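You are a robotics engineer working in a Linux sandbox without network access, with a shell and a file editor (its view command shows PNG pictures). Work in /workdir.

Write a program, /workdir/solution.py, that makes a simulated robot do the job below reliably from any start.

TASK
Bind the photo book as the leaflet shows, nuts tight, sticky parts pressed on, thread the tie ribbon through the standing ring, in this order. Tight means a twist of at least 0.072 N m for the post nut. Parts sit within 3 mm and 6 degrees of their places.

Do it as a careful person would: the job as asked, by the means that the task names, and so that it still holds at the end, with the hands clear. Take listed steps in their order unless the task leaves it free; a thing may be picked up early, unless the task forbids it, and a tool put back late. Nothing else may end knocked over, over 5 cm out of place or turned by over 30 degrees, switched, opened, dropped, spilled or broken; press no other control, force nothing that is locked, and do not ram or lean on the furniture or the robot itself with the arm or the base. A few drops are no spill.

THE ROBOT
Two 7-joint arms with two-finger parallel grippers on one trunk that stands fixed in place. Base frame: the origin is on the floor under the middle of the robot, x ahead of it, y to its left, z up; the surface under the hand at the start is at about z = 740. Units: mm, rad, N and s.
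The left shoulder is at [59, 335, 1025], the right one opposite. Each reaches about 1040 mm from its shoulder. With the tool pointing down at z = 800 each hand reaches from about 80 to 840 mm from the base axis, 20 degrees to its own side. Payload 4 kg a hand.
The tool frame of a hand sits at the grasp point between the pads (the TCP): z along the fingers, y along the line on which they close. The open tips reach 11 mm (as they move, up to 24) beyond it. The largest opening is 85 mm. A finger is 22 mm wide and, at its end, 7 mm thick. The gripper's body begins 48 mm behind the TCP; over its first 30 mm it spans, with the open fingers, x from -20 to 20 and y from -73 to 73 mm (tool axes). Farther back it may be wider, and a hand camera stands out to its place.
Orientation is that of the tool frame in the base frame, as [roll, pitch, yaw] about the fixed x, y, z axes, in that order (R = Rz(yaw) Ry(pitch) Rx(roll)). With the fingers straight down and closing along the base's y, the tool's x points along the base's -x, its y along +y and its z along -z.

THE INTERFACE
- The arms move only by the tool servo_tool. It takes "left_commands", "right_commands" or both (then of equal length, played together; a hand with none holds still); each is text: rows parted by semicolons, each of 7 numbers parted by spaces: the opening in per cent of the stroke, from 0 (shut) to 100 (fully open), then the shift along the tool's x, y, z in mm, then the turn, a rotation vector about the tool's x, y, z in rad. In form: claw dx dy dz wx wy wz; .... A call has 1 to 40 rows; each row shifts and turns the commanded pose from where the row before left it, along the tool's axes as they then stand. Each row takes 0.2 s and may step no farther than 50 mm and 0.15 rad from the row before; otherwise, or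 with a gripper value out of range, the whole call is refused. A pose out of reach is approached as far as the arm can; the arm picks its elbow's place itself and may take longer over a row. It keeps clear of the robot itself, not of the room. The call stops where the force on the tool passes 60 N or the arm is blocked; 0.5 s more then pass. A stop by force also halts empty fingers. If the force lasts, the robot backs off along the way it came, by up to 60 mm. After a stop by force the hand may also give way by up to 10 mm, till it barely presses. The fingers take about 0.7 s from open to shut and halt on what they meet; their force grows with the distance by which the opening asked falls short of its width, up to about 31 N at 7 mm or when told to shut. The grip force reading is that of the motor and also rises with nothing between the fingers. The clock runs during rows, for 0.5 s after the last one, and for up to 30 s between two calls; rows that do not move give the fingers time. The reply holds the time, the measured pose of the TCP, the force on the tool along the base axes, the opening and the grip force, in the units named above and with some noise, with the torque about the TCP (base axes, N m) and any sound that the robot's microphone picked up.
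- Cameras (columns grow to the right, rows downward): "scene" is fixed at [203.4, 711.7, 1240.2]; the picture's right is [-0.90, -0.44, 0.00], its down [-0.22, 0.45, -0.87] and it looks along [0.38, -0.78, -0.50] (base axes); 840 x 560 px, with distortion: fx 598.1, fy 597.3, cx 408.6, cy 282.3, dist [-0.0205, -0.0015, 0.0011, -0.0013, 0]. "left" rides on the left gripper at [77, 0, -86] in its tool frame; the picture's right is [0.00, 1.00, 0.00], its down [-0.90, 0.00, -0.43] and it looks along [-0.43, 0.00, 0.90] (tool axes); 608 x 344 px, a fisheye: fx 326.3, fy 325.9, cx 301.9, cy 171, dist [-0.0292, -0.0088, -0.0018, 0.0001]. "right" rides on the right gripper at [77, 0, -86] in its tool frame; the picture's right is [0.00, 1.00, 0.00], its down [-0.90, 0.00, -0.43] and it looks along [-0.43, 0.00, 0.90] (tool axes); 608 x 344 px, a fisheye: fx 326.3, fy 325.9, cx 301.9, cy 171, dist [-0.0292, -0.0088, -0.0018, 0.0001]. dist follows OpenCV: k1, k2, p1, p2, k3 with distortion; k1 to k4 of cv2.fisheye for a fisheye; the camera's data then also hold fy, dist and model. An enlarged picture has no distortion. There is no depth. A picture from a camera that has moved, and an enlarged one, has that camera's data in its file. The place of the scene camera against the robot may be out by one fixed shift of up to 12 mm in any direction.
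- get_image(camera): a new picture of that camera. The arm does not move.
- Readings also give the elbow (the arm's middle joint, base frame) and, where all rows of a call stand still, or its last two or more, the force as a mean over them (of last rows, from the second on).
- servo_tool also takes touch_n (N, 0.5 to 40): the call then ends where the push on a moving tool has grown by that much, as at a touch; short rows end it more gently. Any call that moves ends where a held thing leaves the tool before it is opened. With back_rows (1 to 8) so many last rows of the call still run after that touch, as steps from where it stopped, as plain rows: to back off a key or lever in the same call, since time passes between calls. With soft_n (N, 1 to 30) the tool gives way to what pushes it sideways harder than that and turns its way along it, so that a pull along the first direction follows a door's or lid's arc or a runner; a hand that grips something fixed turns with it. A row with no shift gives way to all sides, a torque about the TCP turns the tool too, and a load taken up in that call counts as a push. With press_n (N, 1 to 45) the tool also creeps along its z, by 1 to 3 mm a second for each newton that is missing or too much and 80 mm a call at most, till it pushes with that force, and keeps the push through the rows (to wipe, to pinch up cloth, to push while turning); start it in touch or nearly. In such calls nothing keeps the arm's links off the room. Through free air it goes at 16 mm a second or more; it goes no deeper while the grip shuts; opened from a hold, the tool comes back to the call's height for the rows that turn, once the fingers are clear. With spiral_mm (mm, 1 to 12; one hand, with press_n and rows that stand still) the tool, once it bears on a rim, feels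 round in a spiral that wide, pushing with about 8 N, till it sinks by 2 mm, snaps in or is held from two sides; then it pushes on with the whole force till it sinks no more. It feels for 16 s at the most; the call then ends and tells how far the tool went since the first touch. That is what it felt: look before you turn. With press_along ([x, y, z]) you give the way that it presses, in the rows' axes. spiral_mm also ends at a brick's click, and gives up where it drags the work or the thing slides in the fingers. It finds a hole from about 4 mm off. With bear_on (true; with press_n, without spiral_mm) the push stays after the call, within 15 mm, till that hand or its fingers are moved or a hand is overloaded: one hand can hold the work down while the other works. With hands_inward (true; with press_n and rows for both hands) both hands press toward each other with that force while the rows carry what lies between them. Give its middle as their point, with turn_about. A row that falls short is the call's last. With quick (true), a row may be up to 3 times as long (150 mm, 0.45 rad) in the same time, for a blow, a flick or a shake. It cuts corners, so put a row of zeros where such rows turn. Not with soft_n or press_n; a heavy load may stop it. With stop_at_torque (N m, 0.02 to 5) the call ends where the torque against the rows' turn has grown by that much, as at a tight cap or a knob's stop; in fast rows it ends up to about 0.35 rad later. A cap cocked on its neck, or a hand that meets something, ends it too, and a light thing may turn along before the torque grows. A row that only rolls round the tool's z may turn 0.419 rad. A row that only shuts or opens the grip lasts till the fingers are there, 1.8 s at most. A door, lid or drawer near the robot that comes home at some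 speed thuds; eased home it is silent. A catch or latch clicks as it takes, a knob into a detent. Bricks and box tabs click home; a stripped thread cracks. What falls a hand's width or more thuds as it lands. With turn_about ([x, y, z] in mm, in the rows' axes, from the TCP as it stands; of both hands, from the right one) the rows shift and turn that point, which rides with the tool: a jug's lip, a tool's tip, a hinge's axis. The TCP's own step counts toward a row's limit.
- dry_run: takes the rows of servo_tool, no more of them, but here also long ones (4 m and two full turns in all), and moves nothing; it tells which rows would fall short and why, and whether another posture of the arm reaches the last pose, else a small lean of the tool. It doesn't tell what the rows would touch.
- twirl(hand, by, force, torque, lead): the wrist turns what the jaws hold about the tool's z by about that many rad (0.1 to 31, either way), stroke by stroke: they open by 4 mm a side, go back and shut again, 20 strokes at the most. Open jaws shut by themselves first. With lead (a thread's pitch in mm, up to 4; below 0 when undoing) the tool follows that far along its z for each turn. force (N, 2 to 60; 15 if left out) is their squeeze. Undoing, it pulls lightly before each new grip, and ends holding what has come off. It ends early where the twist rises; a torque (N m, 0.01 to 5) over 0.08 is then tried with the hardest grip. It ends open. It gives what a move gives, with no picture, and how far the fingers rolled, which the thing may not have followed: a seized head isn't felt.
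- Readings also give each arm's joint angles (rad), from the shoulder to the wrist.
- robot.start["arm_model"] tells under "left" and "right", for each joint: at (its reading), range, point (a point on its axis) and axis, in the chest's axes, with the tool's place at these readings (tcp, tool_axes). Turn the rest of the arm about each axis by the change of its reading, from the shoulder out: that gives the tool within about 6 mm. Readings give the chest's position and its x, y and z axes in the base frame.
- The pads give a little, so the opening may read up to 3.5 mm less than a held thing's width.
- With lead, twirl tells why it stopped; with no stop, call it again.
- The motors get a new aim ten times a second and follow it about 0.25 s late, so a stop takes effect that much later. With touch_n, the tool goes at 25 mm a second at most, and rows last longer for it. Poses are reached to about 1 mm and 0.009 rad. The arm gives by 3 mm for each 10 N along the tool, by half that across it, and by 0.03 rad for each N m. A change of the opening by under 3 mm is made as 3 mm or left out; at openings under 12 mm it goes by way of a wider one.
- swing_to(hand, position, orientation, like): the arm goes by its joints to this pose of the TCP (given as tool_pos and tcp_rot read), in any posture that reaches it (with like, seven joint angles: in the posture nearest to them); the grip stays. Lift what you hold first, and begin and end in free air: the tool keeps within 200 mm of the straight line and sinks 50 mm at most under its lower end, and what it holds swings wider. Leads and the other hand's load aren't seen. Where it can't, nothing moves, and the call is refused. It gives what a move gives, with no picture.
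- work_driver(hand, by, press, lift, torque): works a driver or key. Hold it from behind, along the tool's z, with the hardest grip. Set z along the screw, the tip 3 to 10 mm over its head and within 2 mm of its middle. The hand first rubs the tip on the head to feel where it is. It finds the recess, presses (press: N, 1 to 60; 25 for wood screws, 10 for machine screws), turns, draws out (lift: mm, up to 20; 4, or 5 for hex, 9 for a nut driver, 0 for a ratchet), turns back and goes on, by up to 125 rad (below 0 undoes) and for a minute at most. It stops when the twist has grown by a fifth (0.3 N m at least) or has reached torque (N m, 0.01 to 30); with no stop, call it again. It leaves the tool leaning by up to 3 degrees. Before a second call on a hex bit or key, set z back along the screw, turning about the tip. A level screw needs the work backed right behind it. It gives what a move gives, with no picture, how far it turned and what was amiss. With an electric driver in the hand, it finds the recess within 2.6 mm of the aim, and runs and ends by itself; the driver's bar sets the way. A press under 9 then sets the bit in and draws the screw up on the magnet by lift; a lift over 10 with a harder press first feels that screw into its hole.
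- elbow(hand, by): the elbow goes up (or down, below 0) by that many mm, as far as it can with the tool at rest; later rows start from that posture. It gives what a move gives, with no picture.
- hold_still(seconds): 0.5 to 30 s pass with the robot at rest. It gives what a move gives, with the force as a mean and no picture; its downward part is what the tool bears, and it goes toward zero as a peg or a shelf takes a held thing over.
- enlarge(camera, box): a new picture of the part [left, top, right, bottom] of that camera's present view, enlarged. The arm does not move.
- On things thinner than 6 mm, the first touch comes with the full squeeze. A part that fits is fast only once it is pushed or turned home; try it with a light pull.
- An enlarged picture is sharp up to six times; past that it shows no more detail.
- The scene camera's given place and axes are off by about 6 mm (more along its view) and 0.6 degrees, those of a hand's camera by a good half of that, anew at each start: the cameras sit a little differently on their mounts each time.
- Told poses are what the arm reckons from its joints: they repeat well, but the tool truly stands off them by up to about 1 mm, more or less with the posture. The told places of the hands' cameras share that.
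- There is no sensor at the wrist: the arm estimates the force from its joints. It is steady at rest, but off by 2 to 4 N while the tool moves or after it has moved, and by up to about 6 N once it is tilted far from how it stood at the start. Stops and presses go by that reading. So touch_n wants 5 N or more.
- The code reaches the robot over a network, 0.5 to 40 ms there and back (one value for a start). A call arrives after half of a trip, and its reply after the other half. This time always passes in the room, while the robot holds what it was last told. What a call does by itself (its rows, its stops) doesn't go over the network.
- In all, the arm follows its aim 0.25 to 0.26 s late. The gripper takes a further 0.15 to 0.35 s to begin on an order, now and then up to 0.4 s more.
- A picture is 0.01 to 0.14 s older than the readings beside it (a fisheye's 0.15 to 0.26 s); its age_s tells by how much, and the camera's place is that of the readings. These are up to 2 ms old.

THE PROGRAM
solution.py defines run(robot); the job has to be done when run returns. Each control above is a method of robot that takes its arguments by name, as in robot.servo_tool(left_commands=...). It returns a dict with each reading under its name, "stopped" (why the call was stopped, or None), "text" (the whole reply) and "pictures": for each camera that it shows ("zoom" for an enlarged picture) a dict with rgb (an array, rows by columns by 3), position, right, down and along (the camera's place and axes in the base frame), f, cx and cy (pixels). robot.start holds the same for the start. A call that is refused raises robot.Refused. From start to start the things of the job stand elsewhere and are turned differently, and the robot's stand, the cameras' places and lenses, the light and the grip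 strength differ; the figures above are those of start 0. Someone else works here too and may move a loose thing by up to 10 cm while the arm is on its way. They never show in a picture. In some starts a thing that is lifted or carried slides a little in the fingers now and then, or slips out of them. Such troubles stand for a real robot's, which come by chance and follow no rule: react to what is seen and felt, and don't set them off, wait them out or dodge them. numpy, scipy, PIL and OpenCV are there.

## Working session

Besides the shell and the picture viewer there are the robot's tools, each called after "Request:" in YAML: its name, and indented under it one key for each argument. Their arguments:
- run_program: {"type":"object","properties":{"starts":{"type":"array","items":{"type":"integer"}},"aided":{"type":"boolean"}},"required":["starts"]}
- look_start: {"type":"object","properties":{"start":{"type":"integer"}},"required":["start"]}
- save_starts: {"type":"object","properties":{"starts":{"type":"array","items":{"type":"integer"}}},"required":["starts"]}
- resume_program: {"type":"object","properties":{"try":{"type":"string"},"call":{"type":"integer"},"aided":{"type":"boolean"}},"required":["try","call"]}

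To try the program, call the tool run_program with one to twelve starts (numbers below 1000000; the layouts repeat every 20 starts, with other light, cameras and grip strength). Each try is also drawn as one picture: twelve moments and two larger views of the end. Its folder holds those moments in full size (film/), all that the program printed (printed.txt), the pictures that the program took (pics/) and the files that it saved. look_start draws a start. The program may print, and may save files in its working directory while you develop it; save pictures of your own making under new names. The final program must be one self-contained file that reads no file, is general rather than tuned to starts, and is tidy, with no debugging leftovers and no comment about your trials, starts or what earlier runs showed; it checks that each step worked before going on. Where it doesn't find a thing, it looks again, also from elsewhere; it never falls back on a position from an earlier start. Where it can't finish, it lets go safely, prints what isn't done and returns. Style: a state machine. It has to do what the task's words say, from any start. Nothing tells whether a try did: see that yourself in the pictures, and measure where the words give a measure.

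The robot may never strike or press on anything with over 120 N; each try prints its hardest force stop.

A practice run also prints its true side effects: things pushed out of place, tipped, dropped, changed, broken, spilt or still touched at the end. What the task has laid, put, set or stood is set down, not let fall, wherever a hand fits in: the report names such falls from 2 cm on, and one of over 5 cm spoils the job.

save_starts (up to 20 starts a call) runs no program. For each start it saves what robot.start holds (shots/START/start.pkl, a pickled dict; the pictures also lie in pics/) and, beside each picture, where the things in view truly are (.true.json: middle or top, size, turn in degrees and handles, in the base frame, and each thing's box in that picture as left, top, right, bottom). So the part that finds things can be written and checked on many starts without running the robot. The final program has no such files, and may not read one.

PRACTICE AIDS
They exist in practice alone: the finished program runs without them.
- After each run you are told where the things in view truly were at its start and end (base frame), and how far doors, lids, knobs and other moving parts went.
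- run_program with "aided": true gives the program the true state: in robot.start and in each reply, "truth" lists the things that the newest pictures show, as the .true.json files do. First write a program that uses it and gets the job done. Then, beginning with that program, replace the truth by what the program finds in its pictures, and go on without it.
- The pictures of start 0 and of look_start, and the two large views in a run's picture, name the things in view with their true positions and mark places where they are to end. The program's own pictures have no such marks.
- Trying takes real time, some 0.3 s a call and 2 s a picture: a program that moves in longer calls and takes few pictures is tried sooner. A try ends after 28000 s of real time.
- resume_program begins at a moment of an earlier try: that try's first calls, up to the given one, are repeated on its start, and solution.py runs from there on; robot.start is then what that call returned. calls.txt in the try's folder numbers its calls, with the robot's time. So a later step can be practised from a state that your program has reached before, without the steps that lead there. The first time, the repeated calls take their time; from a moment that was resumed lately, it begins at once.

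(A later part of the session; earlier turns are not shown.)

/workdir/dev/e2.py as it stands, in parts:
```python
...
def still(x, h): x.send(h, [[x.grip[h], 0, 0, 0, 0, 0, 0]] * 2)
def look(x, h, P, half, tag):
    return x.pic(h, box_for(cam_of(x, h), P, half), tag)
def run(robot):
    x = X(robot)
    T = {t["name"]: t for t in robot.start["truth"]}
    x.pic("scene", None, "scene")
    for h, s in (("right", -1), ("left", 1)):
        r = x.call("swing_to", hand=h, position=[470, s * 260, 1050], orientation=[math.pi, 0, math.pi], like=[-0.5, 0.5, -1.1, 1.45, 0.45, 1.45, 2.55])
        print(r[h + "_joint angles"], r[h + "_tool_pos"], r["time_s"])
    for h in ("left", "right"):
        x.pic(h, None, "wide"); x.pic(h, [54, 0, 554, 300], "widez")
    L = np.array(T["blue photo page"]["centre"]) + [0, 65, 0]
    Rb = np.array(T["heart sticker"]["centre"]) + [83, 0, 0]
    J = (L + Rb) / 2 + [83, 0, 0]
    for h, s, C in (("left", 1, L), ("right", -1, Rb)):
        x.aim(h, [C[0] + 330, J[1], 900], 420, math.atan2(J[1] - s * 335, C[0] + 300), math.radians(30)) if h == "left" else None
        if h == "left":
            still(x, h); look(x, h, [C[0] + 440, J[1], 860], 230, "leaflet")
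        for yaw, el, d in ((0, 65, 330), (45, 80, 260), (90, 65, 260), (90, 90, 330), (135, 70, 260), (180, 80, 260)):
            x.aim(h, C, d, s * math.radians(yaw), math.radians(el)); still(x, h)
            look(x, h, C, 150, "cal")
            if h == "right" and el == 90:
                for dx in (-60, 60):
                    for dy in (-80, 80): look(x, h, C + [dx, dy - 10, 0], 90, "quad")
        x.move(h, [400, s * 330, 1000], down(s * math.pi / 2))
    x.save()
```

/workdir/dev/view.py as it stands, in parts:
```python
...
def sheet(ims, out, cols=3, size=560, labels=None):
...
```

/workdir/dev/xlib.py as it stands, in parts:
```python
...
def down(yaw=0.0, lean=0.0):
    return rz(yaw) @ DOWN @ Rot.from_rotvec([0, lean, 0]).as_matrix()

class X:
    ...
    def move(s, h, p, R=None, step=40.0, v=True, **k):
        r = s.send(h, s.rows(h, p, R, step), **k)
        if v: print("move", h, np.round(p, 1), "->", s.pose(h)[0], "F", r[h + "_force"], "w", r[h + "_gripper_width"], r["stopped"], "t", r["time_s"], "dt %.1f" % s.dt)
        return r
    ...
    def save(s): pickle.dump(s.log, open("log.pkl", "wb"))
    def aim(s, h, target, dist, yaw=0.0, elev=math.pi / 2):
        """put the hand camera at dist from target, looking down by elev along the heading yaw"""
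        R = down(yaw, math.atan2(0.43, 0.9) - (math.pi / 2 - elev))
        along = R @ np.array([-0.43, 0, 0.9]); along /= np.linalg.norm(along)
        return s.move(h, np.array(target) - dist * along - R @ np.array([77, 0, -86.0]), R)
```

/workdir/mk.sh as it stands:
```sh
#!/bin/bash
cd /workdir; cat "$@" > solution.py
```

Request:
run_program:
  starts: [0,1]
  aided: true

```text
start 0: the program ran to its end; ended at 45 s after 52 calls; force stops 0; side effects: none; picture: runs/004_start0/film.png
truly, at the start (base frame, mm): green cover tag middle [432.0, -393.0, 763.0], turned -88.0 degrees; back cover middle [407.0, -430.0, 771.0], turned 132.0 degrees; blue photo page middle [443.0, 150.0, 756.0], turned -92.0 degrees; spacer strip middle [514.0, -208.0, 755.0], turned -89.0 degrees; yellow photo page middle [527.0, 279.0, 756.0], turned -89.0 degrees; spacer strip middle [515.0, -256.0, 755.0], turned -89.0 degrees; purple photo page middle [360.0, 151.0, 756.0], turned -88.0 degrees; spacer strip middle [515.0, -304.0, 755.0], turned -89.0 degrees; orange photo page middle [526.0, 149.0, 756.0], turned -91.0 degrees; spacer strip middle [516.0, -352.0, 755.0], turned -89.0 degrees; teal photo page middle [361.0, 281.0, 756.0], turned -89.0 degrees; spacer strip middle [516.0, -400.0, 755.0], turned -91.0 degrees; front cover middle [444.0, 280.0, 755.0], turned -90.0 degrees; white cover tag middle [348.0, -220.0, 755.0], turned -89.0 degrees; heart sticker middle [350.0, -297.0, 756.0], turned -89.0 degrees; standing ring middle [507.0, -439.0, 754.0], turned 33.0 degrees
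truly, at the end (base frame, mm): green cover tag middle [432.0, -393.0, 763.0], turned -88.0 degrees; back cover middle [407.0, -430.0, 771.0], turned 132.0 degrees; blue photo page middle [443.0, 150.0, 756.0], turned -92.0 degrees; spacer strip middle [514.0, -208.0, 755.0], turned -89.0 degrees; yellow photo page middle [527.0, 279.0, 756.0], turned -89.0 degrees; spacer strip middle [515.0, -256.0, 755.0], turned -89.0 degrees; purple photo page middle [360.0, 151.0, 756.0], turned -88.0 degrees; spacer strip middle [515.0, -304.0, 755.0], turned -89.0 degrees; orange photo page middle [526.0, 149.0, 756.0], turned -91.0 degrees; spacer strip middle [516.0, -352.0, 755.0], turned -89.0 degrees; teal photo page middle [361.0, 281.0, 756.0], turned -89.0 degrees; spacer strip middle [516.0, -400.0, 755.0], turned -91.0 degrees; front cover middle [444.0, 280.0, 755.0], turned -90.0 degrees; white cover tag middle [348.0, -220.0, 755.0], turned -89.0 degrees; heart sticker middle [350.0, -297.0, 756.0], turned -89.0 degrees; standing ring middle [507.0, -439.0, 754.0], turned 33.0 degrees
[-0.555, 0.468, -1.114, 1.511, 0.422, 1.424, 2.564] [470.2, -259.9, 1050.2] 1.3
[-0.555, 0.468, -1.112, 1.51, 0.422, 1.426, 2.566] [470.2, 260.5, 1050.4] 3.0
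move left [ 548.5   72.6 1082.7] -> [ 548.3   72.1 1082.5] F [-1.0, -1.3, 0.5] w 85.1 None t 5.1 dt 1.3
move left [379.7 215.  968.4] -> [379.7 215.5 968.1] F [-1.9, -1.0, 0.2] w 85.1 None t 8.1 dt 1.3
move left [447.2 219.2 908.6] -> [447.8 219.  908.2] F [-0.6, -0.7, -1.0] w 85.1 None t 10.8 dt 1.3
move left [443.  181.3 904.9] -> [443.3 181.4 904.6] F [-1.5, -0.6, -0.3] w 85.1 None t 13.6 dt 1.5
move left [443.  247.4 975.2] -> [442.8 247.1 975.2] F [-1.1, -1.8, 0.4] w 85.1 None t 15.9 dt 0.9
move left [457.6 200.4 907.3] -> [457.3 200.9 907.3] F [-0.8, -1.6, 0.1] w 85.1 None t 19.0 dt 1.4
move left [437.  215.  908.6] -> [437.  214.6 908.7] F [-1.4, 0.0, 0.5] w 85.1 None t 21.8 dt 1.0
move left [ 400  330 1000] -> [ 399.3  330.4 1000.5] F [0.0, -1.8, -0.2] w 85.1 None t 25.7 dt 1.9
move right [ 369.7 -297.   968.4] -> [ 369.2 -297.8  968.1] F [0.9, -1.5, 1.4] w 85.1 None t 27.1 dt 0.9
move right [ 437.2 -301.2  908.6] -> [ 437.5 -301.2  907.7] F [-0.2, -1.6, 1.0] w 85.1 None t 29.8 dt 1.2
move right [ 433.  -263.3  904.9] -> [ 433.1 -264.3  906. ] F [2.4, -0.6, 0.9] w 85.1 None t 32.6 dt 1.0
move right [ 433.  -329.4  975.2] -> [ 433.5 -329.   975.1] F [1.5, 0.6, -0.2] w 85.1 None t 35.0 dt 0.9
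move right [ 447.6 -282.4  907.3] -> [ 447.9 -282.5  907.1] F [0.7, 0.1, 0.9] w 85.1 None t 38.1 dt 1.2
move right [ 427.  -297.   908.6] -> [ 427.6 -296.6  909.3] F [0.1, -0.5, 1.3] w 85.1 None t 40.9 dt 1.4
move right [ 400 -330 1000] -> [ 400.1 -330.  1000.4] F [2.5, -1.3, 0.2] w 85.1 None t 44.9 dt 1.9

start 1: the program ran to its end; ended at 62 s after 52 calls; force stops 0; side effects: none; picture: runs/004_start1/film.png
truly, at the start (base frame, mm): green cover tag middle [436.0, -399.0, 755.0], turned -89.0 degrees; back cover middle [389.0, -205.0, 774.0], turned -174.0 degrees; blue photo page middle [470.0, 166.0, 756.0], turned -91.0 degrees; spacer strip middle [515.0, -214.0, 755.0], turned -89.0 degrees; yellow photo page middle [550.0, 298.0, 756.0], turned -88.0 degrees; spacer strip middle [516.0, -262.0, 755.0], turned -89.0 degrees; purple photo page middle [387.0, 164.0, 756.0], turned -87.0 degrees; spacer strip middle [517.0, -310.0, 755.0], turned -89.0 degrees; orange photo page middle [553.0, 168.0, 756.0], turned -90.0 degrees; spacer strip middle [518.0, -358.0, 755.0], turned -89.0 degrees; teal photo page middle [384.0, 294.0, 756.0], turned -88.0 degrees; spacer strip middle [519.0, -406.0, 755.0], turned -89.0 degrees; front cover middle [467.0, 296.0, 755.0], turned -89.0 degrees; white cover tag middle [349.0, -229.0, 755.0], turned -89.0 degrees; heart sticker middle [352.0, -306.0, 756.0], turned -89.0 degrees; standing ring middle [468.0, -274.0, 759.0], turned 125.0 degrees
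truly, at the end (base frame, mm): green cover tag middle [436.0, -399.0, 755.0], turned -89.0 degrees; back cover middle [389.0, -205.0, 774.0], turned -174.0 degrees; blue photo page middle [470.0, 166.0, 756.0], turned -91.0 degrees; spacer strip middle [515.0, -214.0, 755.0], turned -89.0 degrees; yellow photo page middle [550.0, 298.0, 756.0], turned -88.0 degrees; spacer strip middle [516.0, -262.0, 755.0], turned -89.0 degrees; purple photo page middle [387.0, 164.0, 756.0], turned -87.0 degrees; spacer strip middle [517.0, -310.0, 755.0], turned -89.0 degrees; orange photo page middle [553.0, 168.0, 756.0], turned -90.0 degrees; spacer strip middle [518.0, -358.0, 755.0], turned -89.0 degrees; teal photo page middle [384.0, 294.0, 756.0], turned -88.0 degrees; spacer strip middle [519.0, -406.0, 755.0], turned -89.0 degrees; front cover middle [467.0, 296.0, 755.0], turned -89.0 degrees; white cover tag middle [349.0, -229.0, 755.0], turned -89.0 degrees; heart sticker middle [352.0, -306.0, 756.0], turned -89.0 degrees; standing ring middle [468.0, -274.0, 759.0], turned 125.0 degrees
[-0.548, 0.464, -1.096, 1.51, 0.41, 1.422, 2.571] [469.9, -260.0, 1049.7] 15.9
[-0.55, 0.469, -1.107, 1.51, 0.419, 1.426, 2.566] [470.1, 260.0, 1049.3] 18.7
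move left [ 573.5   72.1 1082.7] -> [ 573.7   72.7 1083.2] F [0.1, 0.4, -1.6] w 85.2 None t 21.4 dt 1.9
move left [406.7 231.  968.4] -> [406.4 230.4 967.9] F [0.4, -0.8, -1.2] w 85.2 None t 25.1 dt 1.6
move left [474.2 235.2 908.6] -> [474.6 234.7 908.5] F [-0.3, -1.0, -0.3] w 85.2 None t 27.9 dt 1.3
move left [470.  197.3 904.9] -> [470.4 197.1 905.5] F [0.5, 0.2, 0.3] w 85.2 None t 30.6 dt 1.2
move left [470.  263.4 975.2] -> [469.5 263.7 975.3] F [0.0, -0.6, -1.0] w 85.2 None t 33.0 dt 0.7
move left [484.6 216.4 907.3] -> [484.8 216.6 907.2] F [1.7, 0.2, -1.3] w 85.2 None t 35.9 dt 1.5
move left [464.  231.  908.6] -> [464.3 230.8 909.1] F [-0.1, -0.7, 0.3] w 85.2 None t 38.6 dt 1.1
move left [ 400  330 1000] -> [399.9 331.  999.4] F [0.9, 0.3, -0.6] w 85.2 None t 42.8 dt 2.1
move right [ 371.7 -306.   968.4] -> [ 372.1 -307.   968.6] F [0.8, 0.3, 0.0] w 85.2 None t 44.3 dt 0.9
move right [ 439.2 -310.2  908.6] -> [ 439.4 -309.7  907.8] F [-1.4, -1.2, 0.7] w 85.2 None t 47.0 dt 1.2
move right [ 435.  -272.3  904.9] -> [ 435.3 -272.3  905.3] F [0.4, -1.9, -0.7] w 85.2 None t 49.8 dt 1.5
move right [ 435.  -338.4  975.2] -> [ 434.8 -337.4  976.2] F [0.7, -0.9, 1.0] w 85.2 None t 52.1 dt 0.8
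move right [ 449.6 -291.4  907.3] -> [ 449.2 -291.8  907.4] F [0.6, -2.5, 0.9] w 85.2 None t 55.3 dt 1.6
move right [ 429.  -306.   908.6] -> [ 429.4 -306.   908.7] F [1.0, -0.2, 0.8] w 85.2 None t 58.0 dt 1.3
move right [ 400 -330 1000] -> [ 400.4 -330.   999.5] F [1.2, -1.2, -0.1] w 85.2 None t 62.1 dt 1.9
```

```bash
cd /workdir; cat > dev/vl.py <<'EOF'
import sys,glob,pickle; sys.path.insert(0,'/workdir/dev')
from view import sheet
def load(r): return pickle.load(open(glob.glob(f"/workdir/runs/{r}*/log.pkl")[0],'rb'))
if __name__=="__main__":
    ims=[];lab=[]
    for r in sys.argv[1].split(','):
        for i,p in enumerate(load(r)):
            if p['tag'] in sys.argv[4:] or str(i) in sys.argv[4:]: ims.append(p['rgb']); lab.append(f"{r} {i} {p['tag']}")
    sheet(ims,'/workdir/tmp/a.png',int(sys.argv[2]),int(sys.argv[3]),lab)
EOF
python3 dev/vl.py 004_start0 3 560 leaflet quad 9
```

```text
(no output)
```

View /workdir/tmp/a.png

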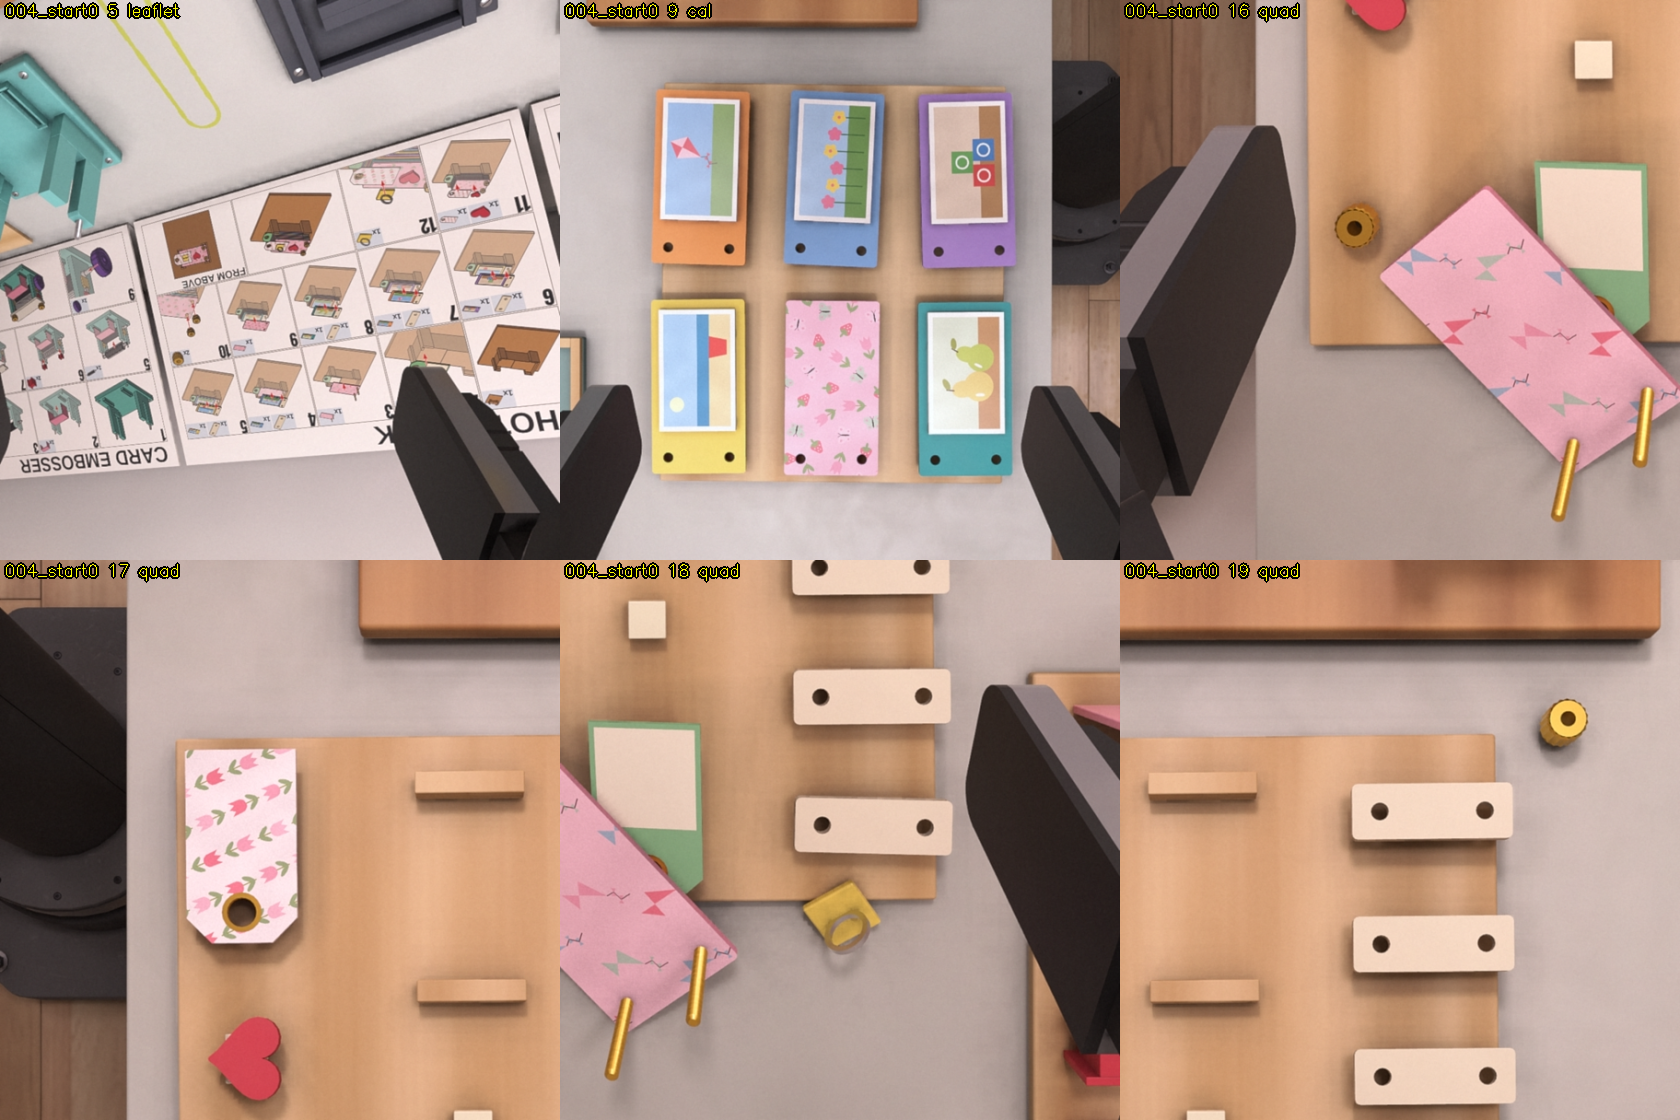

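```bash
cd /workdir; python3 - <<'EOF'
s=open('dev/e2.py').read()
s=s.replace('''        x.aim(h, [C[0] + 330, J[1], 900], 420, math.atan2(J[1] - s * 335, C[0] + 300), math.radians(30)) if h == "left" else None
        if h == "left":
            still(x, h); look(x, h, [C[0] + 440, J[1], 860], 230, "leaflet")
''','''        if h == "left":
            x.move(h, [J[0] + 60, J[1] + 60, 1060], down(0, math.radians(-35)))
            still(x, h); look(x, h, [C[0] + 450, J[1], 860], 230, "leaflet")
            look(x, h, [J[0] + 150, J[1], 740], 130, "ribbon")
            for dy in (-110, 110):
                for dz in (-70, 70): look(x, h, [C[0] + 450, J[1] + dy, 860 + dz], 110, "leaf4")
''')
s=s.replace('''        x.move(h, [400, s * 330, 1000], down(s * math.pi / 2))
''','''        x.move(h, J + [0, s * 20, 160], down(s * math.pi / 2, math.radians(25))); still(x, h)
        look(x, h, J + [0, 0, 30], 100, "jig")
        x.move(h, [400, s * 330, 1000], down(s * math.pi / 2))
''')
s=s.replace('''        print(r[h + "_joint angles"], r[h + "_tool_pos"], r["time_s"])
''','')
s=s.replace('''    x = X(robot)
''','''    x = X(robot)
    import sys; sys.stdout = open("out.txt", "w")
''').replace("x.save()","x.save(); sys.stdout.flush()")
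s=s.replace('''    T = {t["name"]: t for t in robot.start["truth"]}''','''    T = {t["name"]: t for t in robot.start["truth"]}''')
open('dev/e2.py','w').write(s)
EOF
./mk.sh dev/xlib.py dev/e2.py
```

```text
(no output)
```

Request:
run_program:
  starts: [0,1,2,3,4,5,6,7,8,9]
  aided: true

```text
start 0: the program ran to its end; ended at 54 s after 63 calls; force stops 0; side effects: none; picture: runs/005_start0/film.png
truly, at the start (base frame, mm): green cover tag middle [432.0, -393.0, 763.0], turned -88.0 degrees; back cover middle [407.0, -430.0, 771.0], turned 132.0 degrees; blue photo page middle [443.0, 150.0, 756.0], turned -92.0 degrees; spacer strip middle [514.0, -208.0, 755.0], turned -89.0 degrees; yellow photo page middle [527.0, 279.0, 756.0], turned -89.0 degrees; spacer strip middle [515.0, -256.0, 755.0], turned -89.0 degrees; purple photo page middle [360.0, 151.0, 756.0], turned -88.0 degrees; spacer strip middle [515.0, -304.0, 755.0], turned -89.0 degrees; orange photo page middle [526.0, 149.0, 756.0], turned -91.0 degrees; spacer strip middle [516.0, -352.0, 755.0], turned -89.0 degrees; teal photo page middle [361.0, 281.0, 756.0], turned -89.0 degrees; spacer strip middle [516.0, -400.0, 755.0], turned -91.0 degrees; front cover middle [444.0, 280.0, 755.0], turned -90.0 degrees; white cover tag middle [348.0, -220.0, 755.0], turned -89.0 degrees; heart sticker middle [350.0, -297.0, 756.0], turned -89.0 degrees; standing ring middle [507.0, -439.0, 754.0], turned 33.0 degrees
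truly, at the end (base frame, mm): green cover tag middle [432.0, -393.0, 763.0], turned -88.0 degrees; back cover middle [407.0, -430.0, 771.0], turned 132.0 degrees; blue photo page middle [443.0, 150.0, 756.0], turned -92.0 degrees; spacer strip middle [514.0, -208.0, 755.0], turned -89.0 degrees; yellow photo page middle [527.0, 279.0, 756.0], turned -89.0 degrees; spacer strip middle [515.0, -256.0, 755.0], turned -89.0 degrees; purple photo page middle [360.0, 151.0, 756.0], turned -88.0 degrees; spacer strip middle [515.0, -304.0, 755.0], turned -89.0 degrees; orange photo page middle [526.0, 149.0, 756.0], turned -91.0 degrees; spacer strip middle [516.0, -352.0, 755.0], turned -89.0 degrees; teal photo page middle [361.0, 281.0, 756.0], turned -89.0 degrees; spacer strip middle [516.0, -400.0, 755.0], turned -91.0 degrees; front cover middle [444.0, 280.0, 755.0], turned -90.0 degrees; white cover tag middle [348.0, -220.0, 755.0], turned -89.0 degrees; heart sticker middle [350.0, -297.0, 756.0], turned -89.0 degrees; standing ring middle [507.0, -439.0, 754.0], turned 33.0 degrees

start 1: the program ran to its end; ended at 70 s after 63 calls; force stops 0; side effects: none; picture: runs/005_start1/film.png
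truly, at the start (base frame, mm): green cover tag middle [436.0, -399.0, 755.0], turned -89.0 degrees; back cover middle [389.0, -205.0, 774.0], turned -174.0 degrees; blue photo page middle [470.0, 166.0, 756.0], turned -91.0 degrees; spacer strip middle [515.0, -214.0, 755.0], turned -89.0 degrees; yellow photo page middle [550.0, 298.0, 756.0], turned -88.0 degrees; spacer strip middle [516.0, -262.0, 755.0], turned -89.0 degrees; purple photo page middle [387.0, 164.0, 756.0], turned -87.0 degrees; spacer strip middle [517.0, -310.0, 755.0], turned -89.0 degrees; orange photo page middle [553.0, 168.0, 756.0], turned -90.0 degrees; spacer strip middle [518.0, -358.0, 755.0], turned -89.0 degrees; teal photo page middle [384.0, 294.0, 756.0], turned -88.0 degrees; spacer strip middle [519.0, -406.0, 755.0], turned -89.0 degrees; front cover middle [467.0, 296.0, 755.0], turned -89.0 degrees; white cover tag middle [349.0, -229.0, 755.0], turned -89.0 degrees; heart sticker middle [352.0, -306.0, 756.0], turned -89.0 degrees; standing ring middle [468.0, -274.0, 759.0], turned 125.0 degrees
truly, at the end (base frame, mm): green cover tag middle [436.0, -399.0, 755.0], turned -89.0 degrees; back cover middle [389.0, -205.0, 774.0], turned -174.0 degrees; blue photo page middle [470.0, 166.0, 756.0], turned -91.0 degrees; spacer strip middle [515.0, -214.0, 755.0], turned -89.0 degrees; yellow photo page middle [550.0, 298.0, 756.0], turned -88.0 degrees; spacer strip middle [516.0, -262.0, 755.0], turned -89.0 degrees; purple photo page middle [387.0, 164.0, 756.0], turned -87.0 degrees; spacer strip middle [517.0, -310.0, 755.0], turned -89.0 degrees; orange photo page middle [553.0, 168.0, 756.0], turned -90.0 degrees; spacer strip middle [518.0, -358.0, 755.0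], turned -89.0 degrees; teal photo page middle [384.0, 294.0, 756.0], turned -88.0 degrees; spacer strip middle [519.0, -406.0, 755.0], turned -89.0 degrees; front cover middle [467.0, 296.0, 755.0], turned -89.0 degrees; white cover tag middle [349.0, -229.0, 755.0], turned -89.0 degrees; heart sticker middle [352.0, -306.0, 756.0], turned -89.0 degrees; standing ring middle [468.0, -274.0, 759.0], turned 125.0 degrees

start 2: the program ran to its end; ended at 54 s after 63 calls; force stops 0; side effects: none; picture: runs/005_start2/film.png
truly, at the start (base frame, mm): green cover tag middle [596.0, -372.0, 755.0], turned -91.0 degrees; back cover middle [599.0, -217.0, 773.0], turned -91.0 degrees; blue photo page middle [605.0, 140.0, 756.0], turned -94.0 degrees; spacer strip middle [683.0, -191.0, 755.0], turned -91.0 degrees; yellow photo page middle [692.0, 267.0, 756.0], turned -91.0 degrees; spacer strip middle [682.0, -239.0, 755.0], turned -91.0 degrees; purple photo page middle [522.0, 142.0, 756.0], turned -90.0 degrees; spacer strip middle [681.0, -287.0, 755.0], turned -91.0 degrees; orange photo page middle [688.0, 137.0, 756.0], turned -93.0 degrees; spacer strip middle [680.0, -335.0, 755.0], turned -91.0 degrees; teal photo page middle [526.0, 272.0, 756.0], turned -91.0 degrees; spacer strip middle [679.0, -383.0, 755.0], turned -91.0 degrees; front cover middle [609.0, 270.0, 755.0], turned -92.0 degrees; white cover tag middle [517.0, -199.0, 755.0], turned -91.0 degrees; heart sticker middle [516.0, -276.0, 756.0], turned -91.0 degrees; standing ring middle [537.0, -423.0, 753.0], turned -179.0 degrees
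truly, at the end (base frame, mm): green cover tag middle [596.0, -372.0, 755.0], turned -91.0 degrees; back cover middle [599.0, -217.0, 773.0], turned -91.0 degrees; blue photo page middle [605.0, 140.0, 756.0], turned -94.0 degrees; spacer strip middle [683.0, -191.0, 755.0], turned -91.0 degrees; yellow photo page middle [692.0, 267.0, 756.0], turned -91.0 degrees; spacer strip middle [682.0, -239.0, 755.0], turned -91.0 degrees; purple photo page middle [522.0, 142.0, 756.0], turned -90.0 degrees; spacer strip middle [681.0, -287.0, 755.0], turned -91.0 degrees; orange photo page middle [688.0, 137.0, 756.0], turned -93.0 degrees; spacer strip middle [680.0, -335.0, 755.0], turned -91.0 degrees; teal photo page middle [526.0, 272.0, 756.0], turned -91.0 degrees; spacer strip middle [679.0, -383.0, 755.0], turned -91.0 degrees; front cover middle [609.0, 270.0, 755.0], turned -92.0 degrees; white cover tag middle [517.0, -199.0, 755.0], turned -91.0 degrees; heart sticker middle [516.0, -276.0, 756.0], turned -91.0 degrees; standing ring middle [537.0, -423.0, 753.0], turned -179.0 degrees

start 3: the program ran to its end; ended at 51 s after 63 calls; force stops 0; side effects: none; picture: runs/005_start3/film.png
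truly, at the start (base frame, mm): green cover tag middle [502.0, -287.0, 755.0], turned -90.0 degrees; back cover middle [467.0, -115.0, 774.0], turned -162.0 degrees; blue photo page middle [493.0, 242.0, 756.0], turned -93.0 degrees; spacer strip middle [585.0, -104.0, 755.0], turned -90.0 degrees; yellow photo page middle [578.0, 371.0, 756.0], turned -90.0 degrees; spacer strip middle [585.0, -152.0, 755.0], turned -90.0 degrees; purple photo page middle [410.0, 243.0, 756.0], turned -89.0 degrees; spacer strip middle [585.0, -200.0, 755.0], turned -90.0 degrees; orange photo page middle [576.0, 241.0, 756.0], turned -92.0 degrees; spacer strip middle [585.0, -248.0, 755.0], turned -90.0 degrees; teal photo page middle [412.0, 373.0, 756.0], turned -90.0 degrees; spacer strip middle [586.0, -295.0, 755.0], turned -94.0 degrees; front cover middle [495.0, 372.0, 755.0], turned -91.0 degrees; white cover tag middle [419.0, -115.0, 755.0], turned -90.0 degrees; heart sticker middle [420.0, -192.0, 756.0], turned -90.0 degrees; standing ring middle [556.0, -341.0, 750.0], turned -7.0 degrees
truly, at the end (base frame, mm): green cover tag middle [502.0, -287.0, 755.0], turned -90.0 degrees; back cover middle [467.0, -115.0, 774.0], turned -162.0 degrees; blue photo page middle [493.0, 242.0, 756.0], turned -93.0 degrees; spacer strip middle [585.0, -104.0, 755.0], turned -90.0 degrees; yellow photo page middle [578.0, 371.0, 756.0], turned -90.0 degrees; spacer strip middle [585.0, -152.0, 755.0], turned -90.0 degrees; purple photo page middle [410.0, 243.0, 756.0], turned -89.0 degrees; spacer strip middle [585.0, -200.0, 755.0], turned -90.0 degrees; orange photo page middle [576.0, 241.0, 756.0], turned -92.0 degrees; spacer strip middle [585.0, -248.0, 755.0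], turned -90.0 degrees; teal photo page middle [412.0, 373.0, 756.0], turned -90.0 degrees; spacer strip middle [586.0, -295.0, 755.0], turned -94.0 degrees; front cover middle [495.0, 372.0, 755.0], turned -91.0 degrees; white cover tag middle [419.0, -115.0, 755.0], turned -90.0 degrees; heart sticker middle [420.0, -192.0, 756.0], turned -90.0 degrees; standing ring middle [556.0, -341.0, 750.0], turned -7.0 degrees

start 4: the program ran to its end; ended at 53 s after 63 calls; force stops 0; side effects: none; picture: runs/005_start4/film.png
truly, at the start (base frame, mm): green cover tag middle [492.0, -407.0, 755.0], turned -88.0 degrees; back cover middle [442.0, -248.0, 774.0], turned -63.0 degrees; blue photo page middle [488.0, 177.0, 756.0], turned -92.0 degrees; spacer strip middle [568.0, -221.0, 755.0], turned -88.0 degrees; yellow photo page middle [571.0, 308.0, 756.0], turned -89.0 degrees; spacer strip middle [570.0, -269.0, 755.0], turned -88.0 degrees; purple photo page middle [405.0, 177.0, 756.0], turned -88.0 degrees; spacer strip middle [572.0, -316.0, 755.0], turned -88.0 degrees; orange photo page middle [571.0, 178.0, 756.0], turned -91.0 degrees; spacer strip middle [574.0, -364.0, 755.0], turned -88.0 degrees; teal photo page middle [405.0, 307.0, 756.0], turned -89.0 degrees; spacer strip middle [576.0, -412.0, 755.0], turned -88.0 degrees; front cover middle [488.0, 307.0, 755.0], turned -90.0 degrees; white cover tag middle [403.0, -238.0, 755.0], turned -88.0 degrees; heart sticker middle [407.0, -315.0, 756.0], turned -88.0 degrees; standing ring middle [582.0, -343.0, 756.0], turned 171.0 degrees
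truly, at the end (base frame, mm): green cover tag middle [492.0, -407.0, 755.0], turned -88.0 degrees; back cover middle [442.0, -248.0, 774.0], turned -63.0 degrees; blue photo page middle [488.0, 177.0, 756.0], turned -92.0 degrees; spacer strip middle [568.0, -221.0, 755.0], turned -88.0 degrees; yellow photo page middle [571.0, 308.0, 756.0], turned -89.0 degrees; spacer strip middle [570.0, -269.0, 755.0], turned -88.0 degrees; purple photo page middle [405.0, 177.0, 756.0], turned -88.0 degrees; spacer strip middle [572.0, -316.0, 755.0], turned -88.0 degrees; orange photo page middle [571.0, 178.0, 756.0], turned -91.0 degrees; spacer strip middle [574.0, -364.0, 755.0], turned -88.0 degrees; teal photo page middle [405.0, 307.0, 756.0], turned -89.0 degrees; spacer strip middle [576.0, -412.0, 755.0], turned -88.0 degrees; front cover middle [488.0, 307.0, 755.0], turned -90.0 degrees; white cover tag middle [403.0, -238.0, 755.0], turned -88.0 degrees; heart sticker middle [407.0, -315.0, 756.0], turned -88.0 degrees; standing ring middle [582.0, -343.0, 756.0], turned 171.0 degrees

start 5: the program ran to its end; ended at 69 s after 63 calls; force stops 0; side effects: none; picture: runs/005_start5/film.png
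truly, at the start (base frame, mm): green cover tag middle [552.0, -437.0, 755.0], turned -90.0 degrees; back cover middle [552.0, -282.0, 773.0], turned -90.0 degrees; blue photo page middle [540.0, 82.0, 756.0], turned -92.0 degrees; spacer strip middle [635.0, -254.0, 755.0], turned -90.0 degrees; yellow photo page middle [622.0, 213.0, 756.0], turned -89.0 degrees; spacer strip middle [635.0, -302.0, 755.0], turned -90.0 degrees; purple photo page middle [457.0, 82.0, 756.0], turned -88.0 degrees; spacer strip middle [635.0, -350.0, 755.0], turned -90.0 degrees; orange photo page middle [623.0, 83.0, 756.0], turned -91.0 degrees; spacer strip middle [635.0, -398.0, 755.0], turned -90.0 degrees; teal photo page middle [456.0, 212.0, 756.0], turned -89.0 degrees; spacer strip middle [635.0, -446.0, 755.0], turned -90.0 degrees; front cover middle [539.0, 212.0, 755.0], turned -90.0 degrees; white cover tag middle [469.0, -265.0, 755.0], turned -90.0 degrees; heart sticker middle [470.0, -342.0, 756.0], turned -90.0 degrees; standing ring middle [471.0, -311.0, 760.0], turned 2.0 degrees
truly, at the end (base frame, mm): green cover tag middle [552.0, -437.0, 755.0], turned -90.0 degrees; back cover middle [552.0, -282.0, 773.0], turned -90.0 degrees; blue photo page middle [540.0, 82.0, 756.0], turned -92.0 degrees; spacer strip middle [635.0, -254.0, 755.0], turned -90.0 degrees; yellow photo page middle [622.0, 213.0, 756.0], turned -89.0 degrees; spacer strip middle [635.0, -302.0, 755.0], turned -90.0 degrees; purple photo page middle [457.0, 82.0, 756.0], turned -88.0 degrees; spacer strip middle [635.0, -350.0, 755.0], turned -90.0 degrees; orange photo page middle [623.0, 83.0, 756.0], turned -91.0 degrees; spacer strip middle [635.0, -398.0, 755.0], turned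 -90.0 degrees; teal photo page middle [456.0, 212.0, 756.0], turned -89.0 degrees; spacer strip middle [635.0, -446.0, 755.0], turned -90.0 degrees; front cover middle [539.0, 212.0, 755.0], turned -90.0 degrees; white cover tag middle [469.0, -265.0, 755.0], turned -90.0 degrees; heart sticker middle [470.0, -342.0, 756.0], turned -90.0 degrees; standing ring middle [471.0, -311.0, 760.0], turned 2.0 degrees

start 6: the program ran to its end; ended at 53 s after 63 calls; force stops 0; side effects: none; picture: runs/005_start6/film.png
truly, at the start (base frame, mm): green cover tag middle [450.0, -381.0, 758.0], turned -90.0 degrees; back cover middle [485.0, -424.0, 770.0], turned 116.0 degrees; blue photo page middle [454.0, 181.0, 756.0], turned -89.0 degrees; spacer strip middle [532.0, -197.0, 755.0], turned -90.0 degrees; yellow photo page middle [529.0, 316.0, 756.0], turned -86.0 degrees; spacer strip middle [532.0, -245.0, 755.0], turned -90.0 degrees; purple photo page middle [371.0, 176.0, 756.0], turned -85.0 degrees; spacer strip middle [533.0, -293.0, 755.0], turned -90.0 degrees; orange photo page middle [537.0, 186.0, 756.0], turned -88.0 degrees; spacer strip middle [533.0, -341.0, 755.0], turned -90.0 degrees; teal photo page middle [364.0, 306.0, 756.0], turned -86.0 degrees; spacer strip middle [535.0, -389.0, 755.0], turned -90.0 degrees; front cover middle [446.0, 311.0, 755.0], turned -87.0 degrees; white cover tag middle [366.0, -209.0, 755.0], turned -90.0 degrees; heart sticker middle [367.0, -286.0, 756.0], turned -90.0 degrees; standing ring middle [371.0, -179.0, 766.0], turned 105.0 degrees
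truly, at the end (base frame, mm): green cover tag middle [450.0, -381.0, 758.0], turned -90.0 degrees; back cover middle [485.0, -424.0, 770.0], turned 116.0 degrees; blue photo page middle [454.0, 181.0, 756.0], turned -89.0 degrees; spacer strip middle [532.0, -197.0, 755.0], turned -90.0 degrees; yellow photo page middle [529.0, 316.0, 756.0], turned -86.0 degrees; spacer strip middle [532.0, -245.0, 755.0], turned -90.0 degrees; purple photo page middle [371.0, 176.0, 756.0], turned -85.0 degrees; spacer strip middle [533.0, -293.0, 755.0], turned -90.0 degrees; orange photo page middle [537.0, 186.0, 756.0], turned -88.0 degrees; spacer strip middle [533.0, -341.0, 755.0], turned -90.0 degrees; teal photo page middle [364.0, 306.0, 756.0], turned -86.0 degrees; spacer strip middle [535.0, -389.0, 755.0], turned -90.0 degrees; front cover middle [446.0, 311.0, 755.0], turned -87.0 degrees; white cover tag middle [366.0, -209.0, 755.0], turned -90.0 degrees; heart sticker middle [367.0, -286.0, 756.0], turned -90.0 degrees; standing ring middle [371.0, -179.0, 766.0], turned 105.0 degrees

start 7: the program ran to its end; ended at 68 s after 63 calls; force stops 0; side effects: none; picture: runs/005_start7/film.png
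truly, at the start (base frame, mm): green cover tag middle [497.0, -441.0, 755.0], turned -91.0 degrees; back cover middle [469.0, -268.0, 774.0], turned 102.0 degrees; blue photo page middle [509.0, 88.0, 756.0], turned -95.0 degrees; spacer strip middle [582.0, -259.0, 755.0], turned -83.0 degrees; yellow photo page middle [599.0, 214.0, 756.0], turned -92.0 degrees; spacer strip middle [581.0, -309.0, 755.0], turned -94.0 degrees; purple photo page middle [426.0, 93.0, 756.0], turned -91.0 degrees; spacer strip middle [581.0, -355.0, 755.0], turned -91.0 degrees; orange photo page middle [592.0, 84.0, 756.0], turned -94.0 degrees; spacer strip middle [580.0, -403.0, 755.0], turned -91.0 degrees; teal photo page middle [433.0, 222.0, 756.0], turned -92.0 degrees; spacer strip middle [580.0, -451.0, 755.0], turned -91.0 degrees; front cover middle [516.0, 218.0, 755.0], turned -93.0 degrees; white cover tag middle [416.0, -268.0, 755.0], turned -91.0 degrees; heart sticker middle [416.0, -345.0, 756.0], turned -91.0 degrees; standing ring middle [602.0, -277.0, 756.0], turned -175.0 degrees
truly, at the end (base frame, mm): green cover tag middle [497.0, -441.0, 755.0], turned -91.0 degrees; back cover middle [469.0, -268.0, 774.0], turned 102.0 degrees; blue photo page middle [509.0, 88.0, 756.0], turned -95.0 degrees; spacer strip middle [582.0, -259.0, 755.0], turned -83.0 degrees; yellow photo page middle [599.0, 214.0, 756.0], turned -92.0 degrees; spacer strip middle [581.0, -309.0, 755.0], turned -94.0 degrees; purple photo page middle [426.0, 93.0, 756.0], turned -91.0 degrees; spacer strip middle [581.0, -355.0, 755.0], turned -91.0 degrees; orange photo page middle [592.0, 84.0, 756.0], turned -94.0 degrees; spacer strip middle [580.0, -403.0, 755.0], turned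 -91.0 degrees; teal photo page middle [433.0, 222.0, 756.0], turned -92.0 degrees; spacer strip middle [580.0, -451.0, 755.0], turned -91.0 degrees; front cover middle [516.0, 218.0, 755.0], turned -93.0 degrees; white cover tag middle [416.0, -268.0, 755.0], turned -91.0 degrees; heart sticker middle [416.0, -345.0, 756.0], turned -91.0 degrees; standing ring middle [602.0, -277.0, 756.0], turned -175.0 degrees

start 8: the program ran to its end; ended at 56 s after 63 calls; force stops 0; side effects: none; picture: runs/005_start8/film.png
truly, at the start (base frame, mm): green cover tag middle [602.0, -287.0, 755.0], turned -90.0 degrees; back cover middle [510.0, -116.0, 775.0], turned 82.0 degrees; blue photo page middle [584.0, 266.0, 756.0], turned -92.0 degrees; spacer strip middle [685.0, -104.0, 755.0], turned -90.0 degrees; yellow photo page middle [666.0, 396.0, 756.0], turned -89.0 degrees; spacer strip middle [685.0, -152.0, 755.0], turned -90.0 degrees; purple photo page middle [501.0, 265.0, 756.0], turned -88.0 degrees; spacer strip middle [685.0, -200.0, 755.0], turned -90.0 degrees; orange photo page middle [667.0, 266.0, 756.0], turned -91.0 degrees; spacer strip middle [685.0, -248.0, 755.0], turned -90.0 degrees; teal photo page middle [500.0, 395.0, 756.0], turned -89.0 degrees; spacer strip middle [685.0, -296.0, 755.0], turned -90.0 degrees; front cover middle [583.0, 396.0, 755.0], turned -90.0 degrees; heart sticker middle [520.0, -192.0, 756.0], turned -90.0 degrees; standing ring middle [546.0, -204.0, 756.0], turned -109.0 degrees; post nut middle [521.0, -337.0, 748.0], turned 61.0 degrees
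truly, at the end (base frame, mm): green cover tag middle [602.0, -287.0, 755.0], turned -90.0 degrees; back cover middle [510.0, -116.0, 775.0], turned 82.0 degrees; blue photo page middle [584.0, 266.0, 756.0], turned -92.0 degrees; spacer strip middle [685.0, -104.0, 755.0], turned -90.0 degrees; yellow photo page middle [666.0, 396.0, 756.0], turned -89.0 degrees; spacer strip middle [685.0, -152.0, 755.0], turned -90.0 degrees; purple photo page middle [501.0, 265.0, 756.0], turned -88.0 degrees; spacer strip middle [685.0, -200.0, 755.0], turned -90.0 degrees; orange photo page middle [667.0, 266.0, 756.0], turned -91.0 degrees; spacer strip middle [685.0, -248.0, 755.0], turned -90.0 degrees; teal photo page middle [500.0, 395.0, 756.0], turned -89.0 degrees; spacer strip middle [685.0, -296.0, 755.0], turned -90.0 degrees; front cover middle [583.0, 396.0, 755.0], turned -90.0 degrees; heart sticker middle [520.0, -192.0, 756.0], turned -90.0 degrees; standing ring middle [546.0, -204.0, 756.0], turned -109.0 degrees; post nut middle [521.0, -337.0, 748.0], turned 61.0 degrees

start 9: the program ran to its end; ended at 51 s after 63 calls; force stops 0; side effects: none; picture: runs/005_start9/film.png
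truly, at the start (base frame, mm): green cover tag middle [484.0, -377.0, 760.0], turned -89.0 degrees; back cover middle [499.0, -426.0, 770.0], turned 97.0 degrees; blue photo page middle [497.0, 165.0, 756.0], turned -91.0 degrees; spacer strip middle [562.0, -191.0, 755.0], turned -89.0 degrees; yellow photo page middle [577.0, 297.0, 756.0], turned -88.0 degrees; spacer strip middle [563.0, -239.0, 755.0], turned -89.0 degrees; purple photo page middle [414.0, 163.0, 756.0], turned -87.0 degrees; spacer strip middle [564.0, -287.0, 755.0], turned -89.0 degrees; orange photo page middle [580.0, 167.0, 756.0], turned -90.0 degrees; spacer strip middle [565.0, -335.0, 755.0], turned -89.0 degrees; teal photo page middle [411.0, 293.0, 756.0], turned -88.0 degrees; spacer strip middle [566.0, -383.0, 755.0], turned -89.0 degrees; front cover middle [494.0, 295.0, 755.0], turned -89.0 degrees; white cover tag middle [396.0, -206.0, 755.0], turned -89.0 degrees; heart sticker middle [399.0, -283.0, 756.0], turned -89.0 degrees; standing ring middle [508.0, -189.0, 760.0], turned 172.0 degrees
truly, at the end (base frame, mm): green cover tag middle [484.0, -377.0, 760.0], turned -89.0 degrees; back cover middle [499.0, -426.0, 770.0], turned 97.0 degrees; blue photo page middle [497.0, 165.0, 756.0], turned -91.0 degrees; spacer strip middle [562.0, -191.0, 755.0], turned -89.0 degrees; yellow photo page middle [577.0, 297.0, 756.0], turned -88.0 degrees; spacer strip middle [563.0, -239.0, 755.0], turned -89.0 degrees; purple photo page middle [414.0, 163.0, 756.0], turned -87.0 degrees; spacer strip middle [564.0, -287.0, 755.0], turned -89.0 degrees; orange photo page middle [580.0, 167.0, 756.0], turned -90.0 degrees; spacer strip middle [565.0, -335.0, 755.0], turned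 -89.0 degrees; teal photo page middle [411.0, 293.0, 756.0], turned -88.0 degrees; spacer strip middle [566.0, -383.0, 755.0], turned -89.0 degrees; front cover middle [494.0, 295.0, 755.0], turned -89.0 degrees; white cover tag middle [396.0, -206.0, 755.0], turned -89.0 degrees; heart sticker middle [399.0, -283.0, 756.0], turned -89.0 degrees; standing ring middle [508.0, -189.0, 760.0], turned 172.0 degrees
```

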